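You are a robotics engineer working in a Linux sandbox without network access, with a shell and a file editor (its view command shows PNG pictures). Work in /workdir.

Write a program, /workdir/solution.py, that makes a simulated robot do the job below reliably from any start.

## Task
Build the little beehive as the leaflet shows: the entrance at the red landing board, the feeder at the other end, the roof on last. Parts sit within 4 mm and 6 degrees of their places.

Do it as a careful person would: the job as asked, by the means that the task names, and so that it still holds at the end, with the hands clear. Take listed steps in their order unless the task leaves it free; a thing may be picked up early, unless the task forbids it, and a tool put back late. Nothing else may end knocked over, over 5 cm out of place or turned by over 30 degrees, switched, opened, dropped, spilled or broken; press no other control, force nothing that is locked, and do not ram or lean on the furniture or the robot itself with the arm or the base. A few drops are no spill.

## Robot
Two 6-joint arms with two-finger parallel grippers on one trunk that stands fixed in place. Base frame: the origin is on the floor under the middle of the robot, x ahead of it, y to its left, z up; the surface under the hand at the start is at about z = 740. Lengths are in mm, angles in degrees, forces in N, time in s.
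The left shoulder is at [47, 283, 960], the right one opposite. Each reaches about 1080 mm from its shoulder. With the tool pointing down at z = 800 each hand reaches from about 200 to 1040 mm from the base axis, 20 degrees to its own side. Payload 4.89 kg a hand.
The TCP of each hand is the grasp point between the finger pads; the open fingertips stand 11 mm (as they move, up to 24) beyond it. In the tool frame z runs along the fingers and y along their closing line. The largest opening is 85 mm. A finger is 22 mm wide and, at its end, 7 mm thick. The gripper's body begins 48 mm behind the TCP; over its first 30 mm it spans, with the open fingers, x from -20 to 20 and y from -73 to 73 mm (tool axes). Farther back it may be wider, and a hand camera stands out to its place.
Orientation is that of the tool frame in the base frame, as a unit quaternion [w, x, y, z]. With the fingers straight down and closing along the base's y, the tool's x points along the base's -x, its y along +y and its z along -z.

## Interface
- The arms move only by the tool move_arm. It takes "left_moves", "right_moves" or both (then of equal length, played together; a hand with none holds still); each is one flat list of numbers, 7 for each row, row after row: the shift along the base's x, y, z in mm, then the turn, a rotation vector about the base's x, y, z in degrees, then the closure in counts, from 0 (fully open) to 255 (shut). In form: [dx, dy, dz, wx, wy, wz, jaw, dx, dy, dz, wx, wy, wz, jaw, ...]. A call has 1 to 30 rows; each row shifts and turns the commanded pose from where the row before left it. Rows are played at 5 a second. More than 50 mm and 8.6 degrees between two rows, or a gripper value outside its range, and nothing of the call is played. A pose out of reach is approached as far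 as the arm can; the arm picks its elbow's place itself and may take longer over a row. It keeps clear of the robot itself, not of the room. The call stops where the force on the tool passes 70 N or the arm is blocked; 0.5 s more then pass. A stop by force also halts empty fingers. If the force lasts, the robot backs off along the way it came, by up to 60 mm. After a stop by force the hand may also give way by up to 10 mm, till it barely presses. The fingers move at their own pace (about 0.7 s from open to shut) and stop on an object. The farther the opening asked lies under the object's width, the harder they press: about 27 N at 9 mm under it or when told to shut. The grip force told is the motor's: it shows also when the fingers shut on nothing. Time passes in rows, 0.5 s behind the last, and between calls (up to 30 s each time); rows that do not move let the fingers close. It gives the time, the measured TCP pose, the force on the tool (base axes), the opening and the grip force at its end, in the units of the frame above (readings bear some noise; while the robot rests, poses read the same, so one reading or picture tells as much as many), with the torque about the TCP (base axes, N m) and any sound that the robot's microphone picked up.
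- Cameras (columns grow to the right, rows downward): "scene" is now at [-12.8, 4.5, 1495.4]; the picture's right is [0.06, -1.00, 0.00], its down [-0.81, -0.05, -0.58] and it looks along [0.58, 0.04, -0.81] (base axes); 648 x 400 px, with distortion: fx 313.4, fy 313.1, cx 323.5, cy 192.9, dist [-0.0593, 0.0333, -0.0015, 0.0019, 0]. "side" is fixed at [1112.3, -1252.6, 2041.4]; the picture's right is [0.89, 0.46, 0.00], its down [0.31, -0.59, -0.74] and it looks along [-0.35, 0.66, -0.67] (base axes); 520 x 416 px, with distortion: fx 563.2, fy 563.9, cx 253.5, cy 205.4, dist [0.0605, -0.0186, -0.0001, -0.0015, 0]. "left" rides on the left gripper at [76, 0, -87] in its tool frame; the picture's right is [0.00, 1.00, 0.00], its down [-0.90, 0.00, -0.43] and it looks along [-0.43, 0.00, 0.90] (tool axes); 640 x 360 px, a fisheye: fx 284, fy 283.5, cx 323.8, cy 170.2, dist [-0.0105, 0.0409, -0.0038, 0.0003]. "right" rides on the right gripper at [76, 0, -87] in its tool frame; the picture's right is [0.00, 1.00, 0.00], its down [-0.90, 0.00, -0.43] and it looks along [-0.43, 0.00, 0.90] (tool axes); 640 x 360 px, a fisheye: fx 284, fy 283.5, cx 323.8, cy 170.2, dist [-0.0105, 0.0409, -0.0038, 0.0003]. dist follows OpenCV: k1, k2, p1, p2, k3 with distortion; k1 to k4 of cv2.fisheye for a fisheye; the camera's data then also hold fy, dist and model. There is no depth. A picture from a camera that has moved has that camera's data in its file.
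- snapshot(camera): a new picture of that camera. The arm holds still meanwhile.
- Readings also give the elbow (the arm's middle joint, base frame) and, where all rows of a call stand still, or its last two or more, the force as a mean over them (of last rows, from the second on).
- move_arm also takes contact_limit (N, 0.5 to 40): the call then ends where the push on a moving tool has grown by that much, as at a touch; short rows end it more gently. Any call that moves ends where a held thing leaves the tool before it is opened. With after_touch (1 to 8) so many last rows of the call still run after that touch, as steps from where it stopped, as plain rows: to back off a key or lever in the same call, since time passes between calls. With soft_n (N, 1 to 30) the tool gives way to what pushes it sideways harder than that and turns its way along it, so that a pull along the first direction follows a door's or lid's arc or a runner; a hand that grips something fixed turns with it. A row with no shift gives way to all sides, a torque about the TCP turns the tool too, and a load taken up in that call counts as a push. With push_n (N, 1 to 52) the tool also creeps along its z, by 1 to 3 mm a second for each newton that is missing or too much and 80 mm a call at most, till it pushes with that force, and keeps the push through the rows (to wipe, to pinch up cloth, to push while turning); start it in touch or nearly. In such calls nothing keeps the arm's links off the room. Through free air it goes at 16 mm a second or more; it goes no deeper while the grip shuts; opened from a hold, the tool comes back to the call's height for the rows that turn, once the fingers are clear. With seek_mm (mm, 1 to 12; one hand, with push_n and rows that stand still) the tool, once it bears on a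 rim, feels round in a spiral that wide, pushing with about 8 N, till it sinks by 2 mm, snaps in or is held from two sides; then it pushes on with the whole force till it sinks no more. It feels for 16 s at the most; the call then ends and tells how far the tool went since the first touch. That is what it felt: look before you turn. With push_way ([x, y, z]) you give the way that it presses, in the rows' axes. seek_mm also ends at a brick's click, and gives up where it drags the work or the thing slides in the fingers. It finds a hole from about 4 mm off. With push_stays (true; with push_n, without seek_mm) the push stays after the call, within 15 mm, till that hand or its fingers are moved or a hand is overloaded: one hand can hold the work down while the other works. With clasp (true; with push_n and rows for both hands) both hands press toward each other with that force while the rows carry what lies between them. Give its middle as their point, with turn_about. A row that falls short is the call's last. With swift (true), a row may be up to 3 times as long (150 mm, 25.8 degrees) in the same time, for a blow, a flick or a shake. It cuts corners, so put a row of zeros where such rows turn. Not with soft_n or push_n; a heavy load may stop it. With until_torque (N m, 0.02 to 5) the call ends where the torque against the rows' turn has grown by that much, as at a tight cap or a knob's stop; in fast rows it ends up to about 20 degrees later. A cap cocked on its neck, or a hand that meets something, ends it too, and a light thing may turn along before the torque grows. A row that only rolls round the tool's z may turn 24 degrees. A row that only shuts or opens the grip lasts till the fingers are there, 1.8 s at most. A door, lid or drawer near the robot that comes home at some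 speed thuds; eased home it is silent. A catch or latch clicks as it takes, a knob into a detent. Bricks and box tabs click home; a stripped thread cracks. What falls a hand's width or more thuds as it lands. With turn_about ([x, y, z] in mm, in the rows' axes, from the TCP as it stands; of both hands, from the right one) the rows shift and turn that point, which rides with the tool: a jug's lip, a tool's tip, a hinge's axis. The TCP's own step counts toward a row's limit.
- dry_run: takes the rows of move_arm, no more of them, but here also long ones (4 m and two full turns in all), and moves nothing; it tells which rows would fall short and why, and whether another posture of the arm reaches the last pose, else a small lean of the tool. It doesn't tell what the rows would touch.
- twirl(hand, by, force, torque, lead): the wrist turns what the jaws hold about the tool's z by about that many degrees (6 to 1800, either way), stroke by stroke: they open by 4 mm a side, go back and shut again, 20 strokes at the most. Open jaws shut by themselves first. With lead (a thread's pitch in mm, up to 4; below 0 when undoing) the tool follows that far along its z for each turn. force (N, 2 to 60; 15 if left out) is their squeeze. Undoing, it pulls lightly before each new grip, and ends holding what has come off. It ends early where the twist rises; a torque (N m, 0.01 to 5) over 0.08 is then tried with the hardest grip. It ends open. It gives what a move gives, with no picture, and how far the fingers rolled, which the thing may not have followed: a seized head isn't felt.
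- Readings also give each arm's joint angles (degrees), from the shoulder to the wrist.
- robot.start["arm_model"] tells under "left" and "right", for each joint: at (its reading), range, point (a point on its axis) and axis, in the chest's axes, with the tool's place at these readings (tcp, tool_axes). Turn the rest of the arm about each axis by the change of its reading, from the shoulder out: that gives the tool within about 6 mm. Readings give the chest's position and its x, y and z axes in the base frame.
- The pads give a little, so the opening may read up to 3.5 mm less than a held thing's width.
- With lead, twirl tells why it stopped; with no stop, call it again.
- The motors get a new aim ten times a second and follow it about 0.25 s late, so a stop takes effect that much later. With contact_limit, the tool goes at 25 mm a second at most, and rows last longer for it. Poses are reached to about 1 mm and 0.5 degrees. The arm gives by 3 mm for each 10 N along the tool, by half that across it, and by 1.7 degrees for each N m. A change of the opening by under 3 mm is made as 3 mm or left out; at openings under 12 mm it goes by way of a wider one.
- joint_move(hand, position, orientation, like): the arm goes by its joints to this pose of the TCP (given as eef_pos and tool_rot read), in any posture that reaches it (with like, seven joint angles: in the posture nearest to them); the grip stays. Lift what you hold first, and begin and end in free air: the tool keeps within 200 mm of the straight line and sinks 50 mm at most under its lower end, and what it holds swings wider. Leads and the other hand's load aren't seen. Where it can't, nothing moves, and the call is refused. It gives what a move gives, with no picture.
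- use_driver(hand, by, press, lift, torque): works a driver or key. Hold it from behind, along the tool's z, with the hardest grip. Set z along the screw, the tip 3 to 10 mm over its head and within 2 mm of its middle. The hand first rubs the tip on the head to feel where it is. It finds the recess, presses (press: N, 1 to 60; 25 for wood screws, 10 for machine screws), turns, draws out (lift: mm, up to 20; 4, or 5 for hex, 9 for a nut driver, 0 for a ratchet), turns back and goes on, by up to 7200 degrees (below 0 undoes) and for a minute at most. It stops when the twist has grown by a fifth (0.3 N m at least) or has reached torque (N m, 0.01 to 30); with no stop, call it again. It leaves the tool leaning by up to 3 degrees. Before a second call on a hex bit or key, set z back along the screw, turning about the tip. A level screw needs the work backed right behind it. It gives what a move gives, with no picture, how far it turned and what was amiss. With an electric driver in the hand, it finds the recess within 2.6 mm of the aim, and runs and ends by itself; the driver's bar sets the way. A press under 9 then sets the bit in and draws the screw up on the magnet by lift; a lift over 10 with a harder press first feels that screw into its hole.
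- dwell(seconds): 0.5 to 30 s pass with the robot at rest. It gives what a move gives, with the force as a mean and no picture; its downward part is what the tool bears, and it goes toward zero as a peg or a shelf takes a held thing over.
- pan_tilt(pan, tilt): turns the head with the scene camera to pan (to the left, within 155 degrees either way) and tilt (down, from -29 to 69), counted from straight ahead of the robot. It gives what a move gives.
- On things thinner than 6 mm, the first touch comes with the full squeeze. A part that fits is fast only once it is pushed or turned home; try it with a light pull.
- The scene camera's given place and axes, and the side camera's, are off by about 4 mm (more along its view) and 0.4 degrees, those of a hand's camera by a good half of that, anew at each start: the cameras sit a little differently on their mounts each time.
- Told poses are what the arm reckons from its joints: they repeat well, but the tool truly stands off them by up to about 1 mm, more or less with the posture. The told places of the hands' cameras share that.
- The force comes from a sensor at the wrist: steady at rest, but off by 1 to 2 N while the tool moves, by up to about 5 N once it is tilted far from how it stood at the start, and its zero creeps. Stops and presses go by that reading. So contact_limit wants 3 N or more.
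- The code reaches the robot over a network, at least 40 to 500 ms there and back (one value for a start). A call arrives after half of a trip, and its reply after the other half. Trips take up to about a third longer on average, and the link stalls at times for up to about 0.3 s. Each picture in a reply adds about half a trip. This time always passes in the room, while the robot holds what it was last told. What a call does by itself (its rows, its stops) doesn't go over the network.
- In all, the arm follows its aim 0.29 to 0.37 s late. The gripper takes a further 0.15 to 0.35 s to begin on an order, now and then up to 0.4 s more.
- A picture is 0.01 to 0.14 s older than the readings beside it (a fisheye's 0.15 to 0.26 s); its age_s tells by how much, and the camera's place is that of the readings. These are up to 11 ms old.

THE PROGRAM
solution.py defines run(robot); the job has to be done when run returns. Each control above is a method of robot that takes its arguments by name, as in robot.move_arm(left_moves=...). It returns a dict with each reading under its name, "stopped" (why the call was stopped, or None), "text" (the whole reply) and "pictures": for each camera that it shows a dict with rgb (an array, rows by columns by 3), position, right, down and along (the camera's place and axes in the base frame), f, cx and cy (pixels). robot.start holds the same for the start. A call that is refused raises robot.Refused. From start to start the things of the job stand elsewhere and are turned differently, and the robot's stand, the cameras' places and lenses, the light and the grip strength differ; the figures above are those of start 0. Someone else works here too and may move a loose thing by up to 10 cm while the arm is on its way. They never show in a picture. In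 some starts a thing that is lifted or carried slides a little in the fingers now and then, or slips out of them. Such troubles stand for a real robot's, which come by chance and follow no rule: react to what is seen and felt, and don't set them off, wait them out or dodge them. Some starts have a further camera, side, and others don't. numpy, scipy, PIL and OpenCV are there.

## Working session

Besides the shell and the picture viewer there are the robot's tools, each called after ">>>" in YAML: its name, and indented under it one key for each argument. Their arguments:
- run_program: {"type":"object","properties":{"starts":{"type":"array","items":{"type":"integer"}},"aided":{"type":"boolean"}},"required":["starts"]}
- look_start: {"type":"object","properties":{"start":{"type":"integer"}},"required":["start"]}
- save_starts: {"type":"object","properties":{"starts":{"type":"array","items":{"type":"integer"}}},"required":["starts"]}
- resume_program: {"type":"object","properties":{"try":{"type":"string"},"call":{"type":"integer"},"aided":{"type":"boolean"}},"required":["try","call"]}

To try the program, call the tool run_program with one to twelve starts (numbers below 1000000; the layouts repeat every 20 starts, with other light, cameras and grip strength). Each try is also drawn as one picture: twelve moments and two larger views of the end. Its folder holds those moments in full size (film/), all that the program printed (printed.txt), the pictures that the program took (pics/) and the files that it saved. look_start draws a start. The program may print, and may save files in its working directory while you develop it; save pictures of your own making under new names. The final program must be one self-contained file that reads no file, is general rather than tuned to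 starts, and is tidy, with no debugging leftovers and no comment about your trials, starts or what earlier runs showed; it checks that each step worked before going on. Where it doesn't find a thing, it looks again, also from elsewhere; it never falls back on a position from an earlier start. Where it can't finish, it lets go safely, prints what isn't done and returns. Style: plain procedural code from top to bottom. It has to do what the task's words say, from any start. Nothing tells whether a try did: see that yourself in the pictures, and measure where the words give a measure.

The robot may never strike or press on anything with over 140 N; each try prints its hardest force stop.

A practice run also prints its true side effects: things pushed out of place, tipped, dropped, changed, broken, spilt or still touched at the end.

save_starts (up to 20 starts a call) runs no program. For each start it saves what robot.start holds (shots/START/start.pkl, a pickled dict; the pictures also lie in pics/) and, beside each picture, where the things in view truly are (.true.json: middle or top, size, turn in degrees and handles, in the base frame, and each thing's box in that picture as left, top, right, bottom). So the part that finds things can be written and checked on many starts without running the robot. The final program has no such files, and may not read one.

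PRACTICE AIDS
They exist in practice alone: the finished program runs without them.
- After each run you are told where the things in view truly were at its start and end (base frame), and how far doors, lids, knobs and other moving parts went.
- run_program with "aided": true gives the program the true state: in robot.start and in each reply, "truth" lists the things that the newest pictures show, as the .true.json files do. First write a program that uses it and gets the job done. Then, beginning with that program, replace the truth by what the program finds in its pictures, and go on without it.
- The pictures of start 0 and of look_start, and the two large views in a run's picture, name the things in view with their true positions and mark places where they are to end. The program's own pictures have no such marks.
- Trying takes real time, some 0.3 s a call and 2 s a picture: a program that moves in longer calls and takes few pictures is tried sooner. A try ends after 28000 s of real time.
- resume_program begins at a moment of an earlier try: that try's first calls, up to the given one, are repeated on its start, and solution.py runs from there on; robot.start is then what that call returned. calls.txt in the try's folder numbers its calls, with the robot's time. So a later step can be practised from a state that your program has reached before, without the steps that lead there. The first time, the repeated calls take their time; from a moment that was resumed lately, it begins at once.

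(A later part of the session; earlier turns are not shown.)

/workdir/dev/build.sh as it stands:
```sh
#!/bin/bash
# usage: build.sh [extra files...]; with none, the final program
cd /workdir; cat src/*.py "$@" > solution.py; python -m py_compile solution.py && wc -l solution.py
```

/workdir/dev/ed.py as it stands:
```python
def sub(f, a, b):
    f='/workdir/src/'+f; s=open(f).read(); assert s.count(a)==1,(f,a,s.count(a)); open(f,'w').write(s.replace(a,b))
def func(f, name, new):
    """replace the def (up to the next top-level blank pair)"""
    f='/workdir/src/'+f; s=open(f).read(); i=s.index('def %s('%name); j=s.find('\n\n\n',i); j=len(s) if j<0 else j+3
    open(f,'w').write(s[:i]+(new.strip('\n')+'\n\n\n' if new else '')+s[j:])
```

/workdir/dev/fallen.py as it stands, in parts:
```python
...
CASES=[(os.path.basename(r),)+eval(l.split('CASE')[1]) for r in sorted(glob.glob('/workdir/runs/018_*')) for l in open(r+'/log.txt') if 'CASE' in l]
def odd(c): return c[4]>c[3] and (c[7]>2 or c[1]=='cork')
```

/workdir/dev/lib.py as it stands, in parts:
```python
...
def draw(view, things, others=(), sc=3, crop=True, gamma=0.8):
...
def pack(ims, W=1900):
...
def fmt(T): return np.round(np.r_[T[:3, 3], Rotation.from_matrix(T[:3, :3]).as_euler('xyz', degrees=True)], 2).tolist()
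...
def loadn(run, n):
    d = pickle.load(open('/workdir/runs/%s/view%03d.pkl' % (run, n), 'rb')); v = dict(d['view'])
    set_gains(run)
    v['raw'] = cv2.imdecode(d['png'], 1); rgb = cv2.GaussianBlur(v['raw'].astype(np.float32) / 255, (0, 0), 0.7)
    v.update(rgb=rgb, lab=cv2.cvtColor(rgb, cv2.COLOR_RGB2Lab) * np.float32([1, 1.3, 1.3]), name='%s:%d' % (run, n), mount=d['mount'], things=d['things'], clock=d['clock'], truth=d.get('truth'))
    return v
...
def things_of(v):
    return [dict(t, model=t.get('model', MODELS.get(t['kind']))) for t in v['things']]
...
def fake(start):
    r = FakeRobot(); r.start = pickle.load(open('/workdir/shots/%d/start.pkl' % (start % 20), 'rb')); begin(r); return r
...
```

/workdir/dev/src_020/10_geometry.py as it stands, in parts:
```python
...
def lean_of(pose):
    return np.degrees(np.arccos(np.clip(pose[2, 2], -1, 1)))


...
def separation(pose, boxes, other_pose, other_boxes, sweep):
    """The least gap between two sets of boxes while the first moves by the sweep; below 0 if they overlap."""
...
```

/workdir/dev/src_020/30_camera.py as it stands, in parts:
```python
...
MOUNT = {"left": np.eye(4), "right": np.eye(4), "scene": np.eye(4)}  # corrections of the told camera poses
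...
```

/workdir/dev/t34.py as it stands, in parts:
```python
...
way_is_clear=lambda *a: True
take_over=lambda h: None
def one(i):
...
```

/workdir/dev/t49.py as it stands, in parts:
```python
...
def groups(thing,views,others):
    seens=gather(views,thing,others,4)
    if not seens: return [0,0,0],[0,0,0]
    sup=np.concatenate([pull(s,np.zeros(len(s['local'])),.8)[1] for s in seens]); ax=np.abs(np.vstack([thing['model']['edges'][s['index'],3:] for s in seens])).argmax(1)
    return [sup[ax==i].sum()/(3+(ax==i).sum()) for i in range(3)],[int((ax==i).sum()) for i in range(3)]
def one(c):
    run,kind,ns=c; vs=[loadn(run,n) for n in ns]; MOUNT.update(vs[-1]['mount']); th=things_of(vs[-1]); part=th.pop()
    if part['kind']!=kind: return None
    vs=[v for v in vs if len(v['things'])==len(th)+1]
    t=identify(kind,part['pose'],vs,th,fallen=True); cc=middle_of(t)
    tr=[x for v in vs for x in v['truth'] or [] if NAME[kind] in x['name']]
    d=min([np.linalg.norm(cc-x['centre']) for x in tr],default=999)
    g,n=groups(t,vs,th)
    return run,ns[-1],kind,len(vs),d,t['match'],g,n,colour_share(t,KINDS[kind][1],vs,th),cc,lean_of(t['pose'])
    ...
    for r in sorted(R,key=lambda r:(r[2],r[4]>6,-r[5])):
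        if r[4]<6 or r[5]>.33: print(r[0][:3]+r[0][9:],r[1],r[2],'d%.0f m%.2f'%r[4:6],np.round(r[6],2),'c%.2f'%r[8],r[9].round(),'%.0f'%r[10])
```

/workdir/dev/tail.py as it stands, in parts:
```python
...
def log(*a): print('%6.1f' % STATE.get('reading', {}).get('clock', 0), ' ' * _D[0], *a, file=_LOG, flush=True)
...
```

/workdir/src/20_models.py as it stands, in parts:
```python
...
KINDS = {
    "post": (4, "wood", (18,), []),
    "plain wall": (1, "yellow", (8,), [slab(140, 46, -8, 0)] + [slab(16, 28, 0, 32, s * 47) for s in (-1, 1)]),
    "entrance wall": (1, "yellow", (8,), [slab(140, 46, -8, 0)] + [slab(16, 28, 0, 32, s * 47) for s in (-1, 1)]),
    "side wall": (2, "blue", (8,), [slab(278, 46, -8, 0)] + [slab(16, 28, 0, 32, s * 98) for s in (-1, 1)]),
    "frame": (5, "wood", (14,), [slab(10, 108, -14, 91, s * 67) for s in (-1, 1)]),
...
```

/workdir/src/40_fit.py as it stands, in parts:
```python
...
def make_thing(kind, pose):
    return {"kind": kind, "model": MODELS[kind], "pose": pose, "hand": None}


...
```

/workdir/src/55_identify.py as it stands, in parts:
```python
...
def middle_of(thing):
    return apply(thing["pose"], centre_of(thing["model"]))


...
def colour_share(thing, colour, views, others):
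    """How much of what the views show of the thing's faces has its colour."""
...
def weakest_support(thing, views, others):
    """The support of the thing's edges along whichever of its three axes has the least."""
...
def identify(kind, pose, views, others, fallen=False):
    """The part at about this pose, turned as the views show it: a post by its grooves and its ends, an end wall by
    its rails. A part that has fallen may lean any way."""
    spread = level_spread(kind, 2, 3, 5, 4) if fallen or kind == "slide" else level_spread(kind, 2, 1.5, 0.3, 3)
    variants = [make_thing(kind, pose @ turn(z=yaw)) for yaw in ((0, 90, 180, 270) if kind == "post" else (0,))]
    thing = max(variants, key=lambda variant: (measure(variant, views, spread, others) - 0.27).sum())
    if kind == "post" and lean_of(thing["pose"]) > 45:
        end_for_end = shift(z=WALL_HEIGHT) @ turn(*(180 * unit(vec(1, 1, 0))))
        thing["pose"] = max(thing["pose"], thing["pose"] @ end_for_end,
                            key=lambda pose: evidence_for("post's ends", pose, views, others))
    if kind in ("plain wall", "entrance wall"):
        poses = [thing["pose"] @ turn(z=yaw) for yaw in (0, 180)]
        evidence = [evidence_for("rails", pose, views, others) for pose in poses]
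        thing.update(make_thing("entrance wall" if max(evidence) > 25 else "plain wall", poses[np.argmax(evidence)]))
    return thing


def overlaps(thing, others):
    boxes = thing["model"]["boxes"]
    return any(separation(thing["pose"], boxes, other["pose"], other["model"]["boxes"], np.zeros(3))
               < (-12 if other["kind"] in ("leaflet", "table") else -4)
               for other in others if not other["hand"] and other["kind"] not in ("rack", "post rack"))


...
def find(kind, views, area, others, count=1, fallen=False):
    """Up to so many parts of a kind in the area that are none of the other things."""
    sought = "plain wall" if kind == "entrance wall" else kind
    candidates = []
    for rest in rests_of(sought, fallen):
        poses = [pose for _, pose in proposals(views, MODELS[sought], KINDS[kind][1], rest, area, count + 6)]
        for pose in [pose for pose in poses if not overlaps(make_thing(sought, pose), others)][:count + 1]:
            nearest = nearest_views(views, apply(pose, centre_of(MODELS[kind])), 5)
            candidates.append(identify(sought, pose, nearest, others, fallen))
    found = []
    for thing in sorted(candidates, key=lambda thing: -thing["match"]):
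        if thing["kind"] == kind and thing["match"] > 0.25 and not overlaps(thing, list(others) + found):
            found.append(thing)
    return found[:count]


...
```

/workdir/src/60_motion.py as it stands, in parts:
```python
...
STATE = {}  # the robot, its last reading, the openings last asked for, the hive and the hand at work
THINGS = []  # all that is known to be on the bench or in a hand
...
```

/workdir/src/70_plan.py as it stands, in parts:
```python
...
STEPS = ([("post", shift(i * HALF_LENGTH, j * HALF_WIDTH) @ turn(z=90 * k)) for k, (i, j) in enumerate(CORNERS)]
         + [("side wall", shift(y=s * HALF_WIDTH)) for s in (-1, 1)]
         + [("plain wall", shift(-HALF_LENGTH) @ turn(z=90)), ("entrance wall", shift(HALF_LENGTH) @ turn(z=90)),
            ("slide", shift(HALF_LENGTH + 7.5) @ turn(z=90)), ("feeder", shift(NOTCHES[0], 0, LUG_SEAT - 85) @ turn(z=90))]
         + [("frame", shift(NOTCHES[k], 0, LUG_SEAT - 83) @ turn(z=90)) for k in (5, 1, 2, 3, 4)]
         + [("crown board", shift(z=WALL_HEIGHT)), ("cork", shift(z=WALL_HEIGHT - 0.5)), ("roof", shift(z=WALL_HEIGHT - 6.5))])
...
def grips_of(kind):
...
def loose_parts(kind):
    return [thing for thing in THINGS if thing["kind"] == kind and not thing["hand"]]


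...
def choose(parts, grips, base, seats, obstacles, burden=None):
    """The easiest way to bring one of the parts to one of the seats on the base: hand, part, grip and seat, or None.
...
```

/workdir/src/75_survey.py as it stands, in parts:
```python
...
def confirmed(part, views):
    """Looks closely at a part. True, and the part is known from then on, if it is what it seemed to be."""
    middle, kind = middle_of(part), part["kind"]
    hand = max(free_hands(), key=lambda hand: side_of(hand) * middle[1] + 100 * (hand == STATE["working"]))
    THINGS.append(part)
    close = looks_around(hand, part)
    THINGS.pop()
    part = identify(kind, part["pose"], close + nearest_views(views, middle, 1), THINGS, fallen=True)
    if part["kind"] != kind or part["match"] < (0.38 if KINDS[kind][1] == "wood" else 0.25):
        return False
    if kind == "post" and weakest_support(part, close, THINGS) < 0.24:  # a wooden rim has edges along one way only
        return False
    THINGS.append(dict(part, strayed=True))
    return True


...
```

```bash
cd /workdir; cat > /tmp/e.py <<'EOF'
exec(open('/workdir/dev/ed.py').read())
sub('75_survey.py','''    if kind == "post" and weakest_support(part, close, THINGS) < 0.24:  # a wooden rim has edges along one way only
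        return False
''','')
sub('55_identify.py','''    if kind == "post" and lean_of(thing["pose"]) > 45:
''','''    if kind == "post" and fallen:  # a wooden rim looks much like a post, but its edges all run one way
        thing["match"] *= min(1.0, weakest_support(thing, views, others) / 0.28) ** 2
    if kind == "post" and lean_of(thing["pose"]) > 45:
''')
func('55_identify.py','overlaps','''def overlaps(thing, others, fallen):
    """True if the thing would lie deep in another. One that has fallen may have pushed loose things aside."""
    def tolerance(kind):
        return 12 if kind in ("leaflet", "table") else 9 if fallen and kind in KINDS else 4

    return any(separation(thing["pose"], thing["model"]["boxes"], other["pose"], other["model"]["boxes"], np.zeros(3))
               < -tolerance(other["kind"]) for other in others if not other["hand"] and "rack" not in other["kind"])
''')
sub('55_identify.py','overlaps(make_thing(sought, pose), others)]','overlaps(make_thing(sought, pose), others, fallen)]')
sub('55_identify.py','overlaps(thing, list(others) + found)','overlaps(thing, list(others) + found, fallen)')
EOF
python /tmp/e.py; cat > dev/t50.py <<'EOF'
exec(open('/workdir/dev/lib.py').read())
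run='021_start63'
vs=[loadn(run,n) for n in (21,22,23)]; fake(63); MOUNT.update(vs[0]['mount']); th=things_of(vs[0])
import time; t=time.time()
F=find('post',vs,((70,470),(-70,330),739.5),th,4,True)
for p in F: print(middle_of(p),fmt(p['pose']),lean_of(p['pose']),p['match'],weakest_support(p,vs,th))
print(time.time()-t)
way_is_clear=lambda *a: True
take_over=lambda h: True
THINGS[:]=th+[dict(F[0],strayed=True)]; hive=STATE['hive']=th[0]
o=choose(loose_parts('post'),grips_of('post'),hive,[STEPS[0][1]],[t for t in THINGS if t['kind']!='post'])
print(o[0],fmt(o[1]['pose']),fmt(o[2]['pose']))
EOF
python dev/t50.py; sed -i 's/take_over=lambda h: None/take_over=lambda h: True/' dev/t34.py; time python dev/t34.py
```

```text
[279.61 106.38 824.92] [273.99, 118.68, 775.23, -3.48, 14.84, -78.84] 15.230424218523238 0.6196699596379213 0.5602221808553517
[270.67 -15.96 811.28] [270.5, -18.09, 759.82, -2.36, 0.29, 2.26] 2.3754771839979467 0.437178809066061 0.28694321197483696
[182.78 214.85 763.1 ] [186.77, 264.12, 777.52, 138.64, -68.09, -51.14] 106.26192831790515 0.29267501239380095 0.2433473339620759
21.935417413711548
right [269.41, -44.06, 757.65, -0.17, -0.17, -89.5] [-0.0, 0.0, 93.86, 180.0, 0.0, 180.0]
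0 post tilt 75 [0.55>0.50 off 1] | none | none | none | none 2s
1 post tilt 84 [0.50>0.51 off 2] | l t60 | l t60 | r t60 | l t60 2s
3 plain wall tilt 5 [0.59>0.55 off 3] | l t0 0s
8 post tilt 97 [0.50>0.50 off 0] | none | none | none | none 2s
13 feeder tilt 3 [0.68>0.66 off 1] | r t0 0s
15 post tilt 90 [0.55>0.15 off 1] | none | none | none | none 2s
19 post tilt 23 [0.38>0.03 off 152]
21 plain wall tilt 14 [0.63>0.56 off 2] | l t0 0s
23 frame tilt 4 [0.70>0.63 off 30][0.68>0.60 off 2] | r t0 | r t0 | r t0 | r t0 | r t0 0s
26 post tilt 90 [0.62>0.56 off 0] | r t60 | r t60 | l t60 | l t60 2s
32 post tilt 87 [0.71>0.61 off 1] | l t60 | l t30 | r t60 | r t45 2s
40 entrance wall tilt 5 [0.60>0.54 off 1] | l t0 0s
45 post tilt 102 [0.44>0.51 off 1] | none | none | none | none 2s
51 post tilt 25 [0.59>0.59 off 0] | r t0 | l t0 | l t0 | r t0 2s
52 post tilt 85 [0.64>0.56 off 200][0.61>0.49 off 0] | r t30 | l t30 | l t30 | l t30 2s
62 side wall tilt 8 [0.63>0.47 off 1] | l t0 | l t0 1s
64 feeder tilt 4 [0.61>0.45 off 1] | r t0 0s
real	2m24.434s
user	4m41.806s
sys	0m2.035s
```

```bash
cd /workdir; cat dev/fallen.py; cat > dev/t51.py <<'EOF'
exec(open('/workdir/dev/fallen.py').read())
ims=[]
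for i in map(int,sys.argv[1:]):
    c=CASES[i]; hv=[loadn(c[0],n) for n in range(c[2],c[3])]; vs=[loadn(c[0],n) for n in range(c[3],c[4])]; MOUNT.update(hv[0]['mount']); th=things_of(hv[0]); x,y=c[8][:2]
    F=find(c[1],hv,((x-200,x+200),(y-200,y+200),th[0]['pose'][2,3]-24),th,4,True)
    print(i,c[:8],len(vs))
    for p in F[:1]:
        q=identify(p['kind'],p['pose'],vs+hv[:1],th,True); print(middle_of(q),q['match'],weakest_support(q,vs+hv[:1],th),weakest_support(q,hv,th))
    ims+=[draw(v,F[:1],th,sc=1.3,crop=False) for v in hv[:3]]
cv2.imwrite('v/a.png',pack(ims,2600))
EOF
python dev/t51.py 0 8 15 45 19
```

```text
import os; os.environ['OMP_NUM_THREADS']=os.environ['OPENBLAS_NUM_THREADS']='1'
exec(open('/workdir/dev/lib.py').read())
import re,time
cv2.setNumThreads(1)
CASES=[(os.path.basename(r),)+eval(l.split('CASE')[1]) for r in sorted(glob.glob('/workdir/runs/018_*')) for l in open(r+'/log.txt') if 'CASE' in l]
def odd(c): return c[4]>c[3] and (c[7]>2 or c[1]=='cork')
0 ('018_start13', 'post', 21, 24, 27, [220.0, 90.0, 764.0], -119.0, 75) 3
[220.52  90.   763.81] 0.5045533643923399 0.30372346405603956 0.390944244395408
8 ('018_start15', 'post', 30, 33, 37, [534.0, 152.0, 763.0], -32.0, 97) 4
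[533.54 151.99 763.02] 0.4964003480646595 0.3765349763134615 0.38132841377049215
15 ('018_start18', 'post', 30, 33, 37, [420.0, -9.0, 754.0], 176.0, 90) 4
[419.27  -8.56 753.88] 0.14737347907644588 0.15061156607715256 0.32432602151686113
45 ('018_start5', 'post', 29, 32, 36, [305.0, 149.0, 760.0], 180.0, 102) 4
[305.26 148.65 759.61] 0.5518936744840222 0.36682887674050507 0.2816528250693029
19 ('018_start19', 'post', 29, 32, 36, [394.0, 137.0, 814.0], -88.0, 23) 4
[367.44 -12.9  810.14] 0.02537279681051824 0.0929454751633045 0.18916805722868235
```

View /workdir/v/a.png

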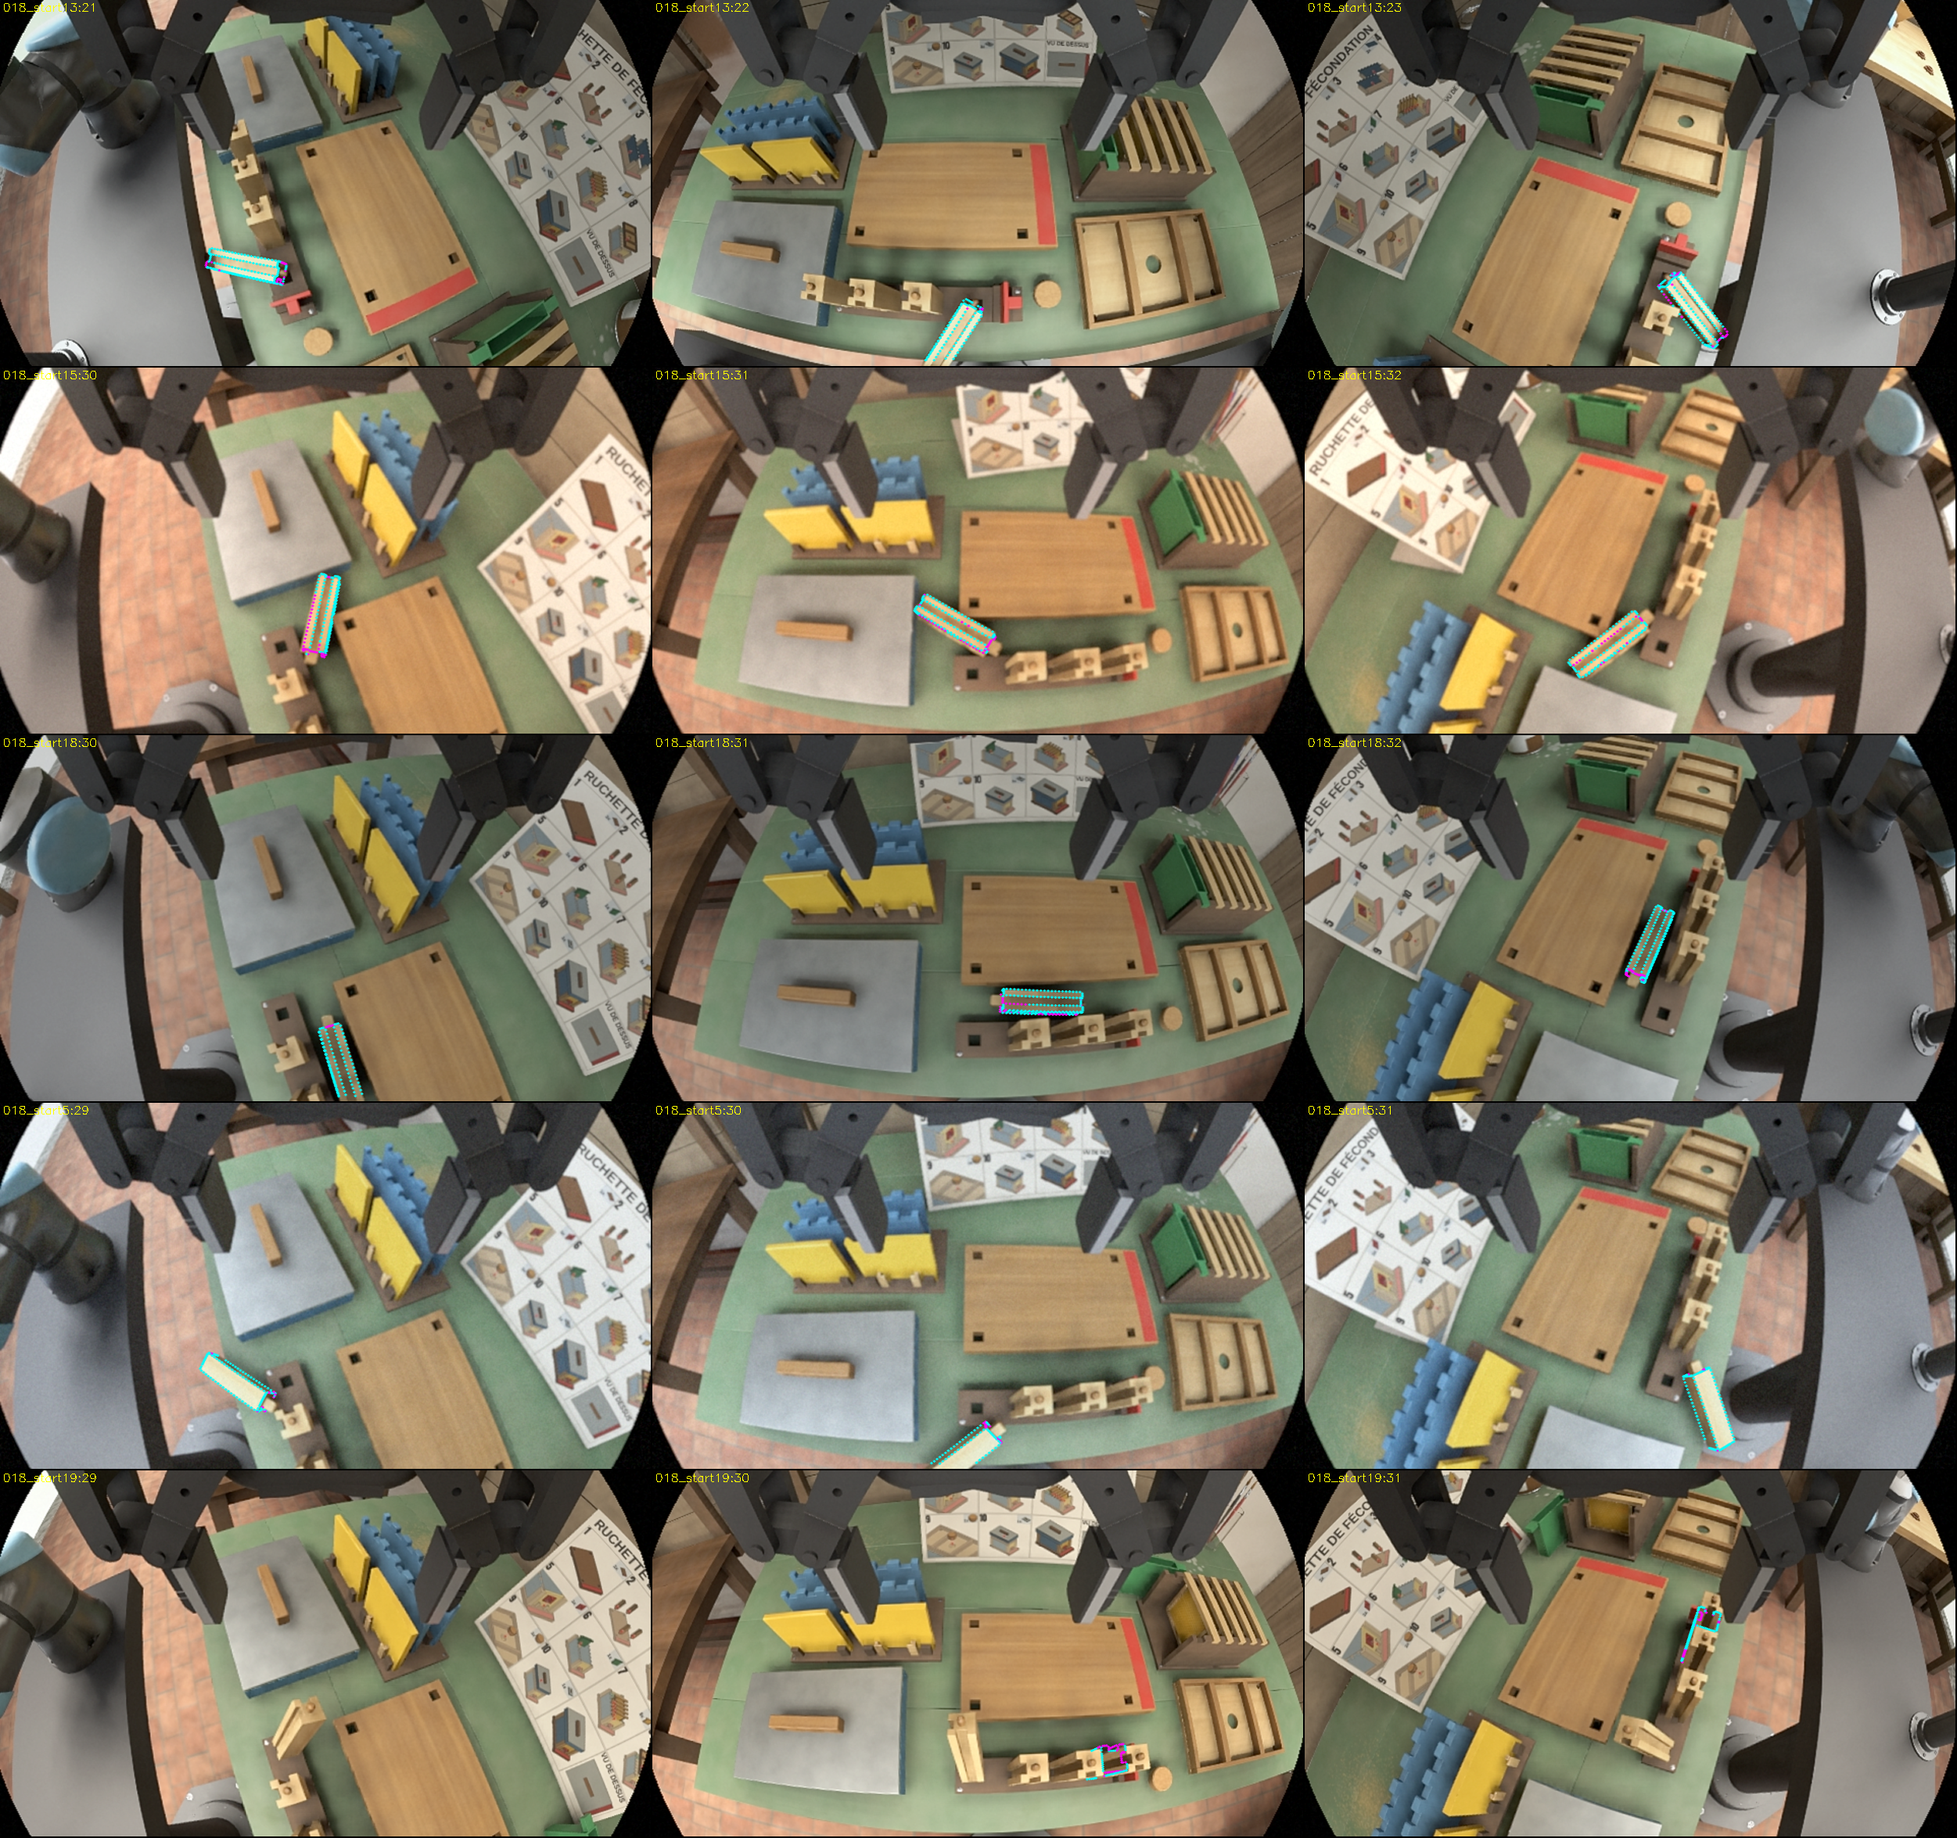

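```bash
cd /workdir; python - <<'EOF'
s=open('dev/t49.py').read()
s=s.replace("ax=np.abs(np.vstack([thing['model']['edges'][s['index'],3:] for s in seens])).argmax(1)","ax=np.concatenate([s['axis'] for s in seens])")
s=s.replace("    t=identify(kind,part['pose'],vs,th,fallen=True)","    if kind!='post': return None\n    t=identify(kind,part['pose'],vs,th,fallen=True)")
s=s.replace("import re\n","import re\nweakest_support=lambda *a: 1\n",1)
s=s.replace("np.round(r[6],2),","np.round(r[6],2),r[7],'x%.2f'%((r[6][0]*(3+r[7][0])+r[6][1]*(3+r[7][1]))/(3+r[7][0]+r[7][1])),")
open('dev/t52.py','w').write(s)
EOF
time python dev/t52.py '019*' '020*' '021*' | head -60
cat > dev/t53.py <<'EOF'
exec(open('/workdir/dev/fallen.py').read())
exec(open('/workdir/dev/t52.py').read().split('def groups')[1].split('def one')[0].join(['def groups','']))
weakest_support=lambda *a: 1
def one(i):
    c=CASES[i]; hv=[loadn(c[0],n) for n in range(c[2],c[3])]; vs=[loadn(c[0],n) for n in range(c[3],c[4])]; MOUNT.update(hv[0]['mount']); th=things_of(hv[0]); x,y=c[8][:2]
    F=find(c[1],hv,((x-200,x+200),(y-200,y+200),th[0]['pose'][2,3]-24),th,4,True); s=''
    for p in F:
        d=np.linalg.norm(middle_of(p)-c[5]); g,n=groups(p,hv,th)
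        s+='%d d%.0f far m%.2f %s c%.2f'%(i,d,p['match'],np.round(g,2),colour_share(p,'wood',hv,th))
        if d<8:
            q=identify(p['kind'],p['pose'],vs+hv[:1],th,True); g,n=groups(q,vs+hv[:1],th); s+=' close m%.2f %s %s c%.2f'%(q['match'],np.round(g,2),n,colour_share(q,'wood',vs+hv[:1],th))
        s+='\n'
    return s
from multiprocessing import Pool
for s in Pool().map(one,[i for i,c in enumerate(CASES) if odd(c) and c[1]=='post'],1): print(s,end='')
EOF
python dev/t53.py
```

```text
01913 148 post d1 m0.64 [0.4  0.6  0.73] [97, 115, 250] x0.52 c0.96 [329.  90. 754.] 90
01913 134 post d1 m0.63 [0.38 0.59 0.72] [97, 115, 250] x0.50 c0.96 [329.  90. 754.] 90
01913 113 post d1 m0.62 [0.38 0.57 0.72] [97, 114, 250] x0.49 c0.95 [330.  90. 754.] 90
01913 127 post d1 m0.62 [0.38 0.58 0.72] [98, 115, 250] x0.49 c0.96 [330.  90. 754.] 90
01913 97 post d1 m0.62 [0.36 0.58 0.72] [97, 117, 250] x0.49 c0.96 [330.  90. 754.] 90
01913 120 post d1 m0.62 [0.37 0.57 0.72] [97, 114, 250] x0.49 c0.96 [330.  90. 754.] 90
01913 141 post d1 m0.62 [0.38 0.58 0.7 ] [98, 115, 251] x0.50 c0.96 [330.  90. 754.] 90
0193 118 post d1 m0.61 [0.39 0.51 0.67] [116, 113, 487] x0.46 c0.94 [227. -49. 775.] 86
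0196 26 post d0 m0.60 [0.49 0.33 0.64] [48, 43, 290] x0.43 c0.94 [383.  -0. 775.] 82
0193 105 post d1 m0.59 [0.38 0.47 0.66] [117, 112, 485] x0.43 c0.95 [227. -49. 775.] 86
0193 56 post d0 m0.59 [0.55 0.38 0.66] [121, 119, 337] x0.47 c0.95 [227. -40. 776.] 86
0193 72 post d1 m0.58 [0.42 0.48 0.63] [114, 115, 488] x0.46 c0.92 [227. -47. 777.] 87
0193 92 post d1 m0.57 [0.36 0.45 0.65] [117, 116, 489] x0.41 c0.96 [228. -48. 776.] 86
0191 57 post d1 m0.57 [0.56 0.56 0.56] [106, 105, 358] x0.57 c0.94 [370.  22. 809.] 0
0191 72 post d1 m0.56 [0.51 0.51 0.58] [106, 105, 358] x0.52 c0.94 [370. -93. 809.] 0
02163 140 post d0 m0.56 [0.46 0.5  0.58] [91, 83, 400] x0.49 c0.96 [312.  64. 776.] 93
0193 111 post d1 m0.55 [0.31 0.4  0.63] [86, 85, 341] x0.36 c0.82 [227. -48. 775.] 86
0196 69 post d1 m0.55 [0.54 0.52 0.55] [140, 140, 424] x0.53 c0.98 [320. 130. 810.] 0
01910 39 post d1 m0.53 [0.35 0.43 0.58] [89, 108, 420] x0.40 c0.97 [535. 193. 754.] 90
01910 145 post d1 m0.52 [0.33 0.46 0.58] [89, 105, 378] x0.40 c0.96 [535. 193. 754.] 90
0193 98 post d1 m0.52 [0.3  0.42 0.59] [86, 85, 342] x0.36 c0.80 [228. -48. 776.] 86
01910 131 post d1 m0.52 [0.33 0.43 0.57] [89, 108, 420] x0.39 c0.96 [535. 193. 754.] 90
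0193 85 post d1 m0.52 [0.28 0.39 0.6 ] [90, 85, 342] x0.34 c0.80 [228. -48. 776.] 86
01910 138 post d1 m0.52 [0.34 0.44 0.57] [89, 108, 420] x0.40 c0.97 [535. 193. 754.] 90
01910 124 post d0 m0.52 [0.33 0.44 0.56] [89, 108, 420] x0.40 c0.96 [535. 193. 754.] 90
02163 129 post d0 m0.51 [0.43 0.39 0.55] [103, 122, 505] x0.41 c0.98 [357. 129. 778.] 90
0197 120 post d1 m0.51 [0.49 0.5  0.5 ] [105, 106, 359] x0.51 c0.97 [321. -28. 810.] 0
01910 67 post d1 m0.50 [0.35 0.44 0.55] [89, 108, 420] x0.40 c0.96 [535. 193. 755.] 90
0197 135 post d1 m0.50 [0.46 0.48 0.51] [106, 107, 359] x0.48 c0.97 [321.  31. 810.] 0
0193 26 post d1 m0.50 [0.29 0.53 0.53] [83, 91, 273] x0.43 c0.98 [394.   5. 778.] 90
0194 42 post d0 m0.49 [0.35 0.53 0.52] [119, 122, 336] x0.44 c0.96 [517. 187. 754.] 90
02179 236 post d1 m0.48 [0.37 0.36 0.52] [97, 95, 499] x0.37 c0.96 [710. -91. 762.] 98
02179 201 post d1 m0.48 [0.38 0.37 0.51] [97, 95, 500] x0.38 c0.97 [710. -91. 761.] 98
02179 208 post d1 m0.48 [0.38 0.37 0.51] [100, 95, 499] x0.38 c0.97 [710. -91. 762.] 98
02179 194 post d1 m0.48 [0.36 0.38 0.51] [95, 95, 500] x0.37 c0.97 [710. -91. 761.] 98
02179 222 post d1 m0.48 [0.38 0.35 0.51] [95, 95, 500] x0.37 c0.97 [710. -91. 761.] 98
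02179 229 post d1 m0.47 [0.38 0.32 0.51] [95, 95, 500] x0.36 c0.97 [710. -91. 761.] 98
02179 105 post d1 m0.46 [0.42 0.33 0.52] [110, 118, 253] x0.38 c0.94 [ 564. -118.  777.] 90
02179 215 post d1 m0.46 [0.35 0.36 0.49] [95, 95, 499] x0.36 c0.96 [710. -91. 761.] 98
0190 65 post d1 m0.45 [0.44 0.44 0.45] [140, 141, 424] x0.44 c0.99 [370. 130. 809.] 0
0190 108 post d1 m0.44 [0.4  0.37 0.46] [105, 107, 359] x0.39 c0.98 [371. -44. 809.] 0
0190 93 post d1 m0.39 [0.48 0.42 0.34] [139, 140, 424] x0.45 c0.98 [371.  72. 809.] 0
0196 101 post d292 m0.49 [0.48 0.07 0.6 ] [6, 34, 105] x0.16 c0.68 [237. 352. 766.] 93
01910 53 post d341 m0.41 [0.44 0.2  0.46] [31, 54, 210] x0.30 c0.64 [876. 200. 765.] 91
0 d1 far m0.59 [0.37 0.46 0.64] c0.94 close m0.50 [0.41 0.3  0.57] [100, 108, 395] c0.90
0 d223 far m0.46 [0.37 0.34 0.39] c0.97
0 d132 far m0.43 [0.42 0.22 0.53] c0.91
0 d153 far m0.38 [0.21 0.04 0.49] c0.90
1 d184 far m0.66 [0.42 0.42 0.67] c0.86
1 d3 far m0.56 [0.26 0.56 0.58] c0.97 close m0.51 [0.48 0.3  0.55] [133, 125, 592] c0.98
1 d173 far m0.53 [0.57 0.19 0.59] c0.71
1 d77 far m0.39 [0.32 0.32 0.36] c0.99
8 d3 far m0.50 [0.49 0.38 0.51] c0.98 close m0.50 [0.46 0.38 0.52] [113, 112, 599] c0.97
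8 d186 far m0.42 [0.32 0.31 0.44] c0.87
8 d139 far m0.32 [0.12 0.39 0.47] c0.86
8 d79 far m0.30 [0.18 0.33 0.34] c0.97
15 d5 far m0.55 [0.4  0.29 0.6 ] c0.98 close m0.51 [0.15 0.38 0.62] [91, 86, 373] c0.89
15 d96 far m0.38 [0.42 0.26 0.41] c0.82
15 d68 far m0.36 [0.22 0.16 0.38] c0.93
15 d76 far m0.29 [0.41 0.16 0.31] c0.87
19 d156 far m0.43 [0.26 0.45 0.47] c0.72
19 d188 far m0.43 [0.16 0.16 0.4 ] c0.77
19 d178 far m0.40 [0.26 0.2  0.52] c0.70
19 d99 far m0.32 [0.42 0.17 0.4 ] c0.88
26 d0 far m0.62 [0.5  0.54 0.64] c0.99 close m0.56 [0.5  0.41 0.61] [113, 106, 461] c0.98
26 d163 far m0.36 [0.22 0.25 0.39] c0.86
26 d245 far m0.33 [0.14 0.37 0.35] c0.64
26 d114 far m0.32 [0.46 0.2  0.4 ] c0.91
32 d1 far m0.71 [0.38 0.56 0.75] c0.97 close m0.61 [0.4  0.48 0.67] [106, 118, 569] c0.97
32 d123 far m0.44 [0.43 0.28 0.51] c0.86
32 d167 far m0.42 [0.22 0.31 0.55] c0.49
32 d196 far m0.41 [0.16 0.36 0.5 ] c0.65
45 d1 far m0.56 [0.3  0.53 0.65] c0.98 close m0.55 [0.37 0.58 0.58] [99, 116, 328] c0.98
45 d181 far m0.41 [0.28 0.28 0.5 ] c0.79
45 d166 far m0.32 [0.2  0.2  0.35] c0.95
45 d134 far m0.31 [0.21 0.42 0.25] c0.86
51 d1 far m0.59 [0.67 0.54 0.54] c0.98 close m0.59 [0.66 0.55 0.57] [129, 137, 362] c0.97
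51 d152 far m0.41 [0.42 0.23 0.49] c0.92
51 d168 far m0.37 [0.25 0.48 0.39] c0.98
51 d166 far m0.37 [0.24 0.09 0.51] c0.67
52 d201 far m0.64 [0.65 0.6  0.61] c0.96
52 d2 far m0.61 [0.37 0.6  0.64] c0.97 close m0.52 [0.49 0.27 0.57] [135, 133, 591] c0.98
52 d165 far m0.33 [0.21 0.38 0.34] c0.86
52 d115 far m0.32 [0.43 0.21 0.33] c0.89
real	1m31.868s
user	2m40.823s
sys	0m5.149s
```

```bash
cd /workdir; cat > /tmp/e.py <<'EOF'
exec(open('/workdir/dev/ed.py').read())
sub('55_identify.py','''        thing["match"] *= min(1.0, weakest_support(thing, views, others) / 0.28) ** 2
''','''        thing["match"] *= min(1.0, weakest_support(thing, views, others) / 0.15)
        thing["match"] *= min(1.0, colour_share(thing, "wood", views, others) / 0.85)
''')
EOF
python /tmp/e.py
python - <<'EOF'
import glob,re,os,collections
for b in range(8,22):
    runs=sorted(glob.glob('/workdir/runs/%03d_*'%b)); out=[]; n=0
    for r in runs:
        if not os.path.exists(r+'/log.txt'): continue
        T=open(r+'/log.txt').read(); n+=1
        if 'DROP' in T or 'CASE' in T: out.append('forced'); continue
        ev=[]; L=T.split('\n'); kind=None
        for i,l in enumerate(L):
            m=re.search(r'> (take|deliver) \((?:left, |right, )?([a-z ]+)\[',l)
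            if m: kind=m[2]
            if 'left the tool' in l or 'leaves the tool' in l or 'slipped' in l or 'has left' in l: ev.append(kind)
        ok='The hive is built' in open(r+'/printed.txt').read() if os.path.exists(r+'/printed.txt') else None
        if ev: out.append('%s:%s:%s'%(r.split('start')[1],ev,'ok' if ok else 'FAIL'))
    print(b,n,[o for o in out if o!='forced'],out.count('forced'))
EOF
grep -h -o "STOP.*" runs/021_start63/log.txt | sort | uniq -c | sort -rn | head -5
```

```text
8 7 [] 0
9 1 [] 0
10 4 [] 0
11 12 [] 0
12 0 [] 0
13 12 ["13:['side wall', 'roof']:FAIL", "15:['side wall']:FAIL", "16:['feeder', 'frame', 'crown board']:ok", "31:['roof']:FAIL"] 0
14 0 [] 0
15 0 [] 0
16 12 ["42:['feeder']:FAIL", "51:['crown board', 'roof', 'roof']:ok"] 0
17 6 ["18:['frame']:ok"] 0
18 10 [] 10
19 8 [] 8
20 10 [] 10
21 12 ["63:['post', 'post']:FAIL", "73:['roof']:ok"] 0
     88 STOP row 3 (left hand):  row's line
     37 STOP row 4 (left hand):  row's line
     11 STOP row 5 (left hand):  row's line
      8 STOP row 15 (left hand):  row's lin
      1 STOP row 6 (left hand):  row's line
```

```bash
cd /workdir; rm -rf dev/src_022; cp -r src dev/src_022; dev/build.sh dev/tail.py
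```

```text
1598 solution.py
```

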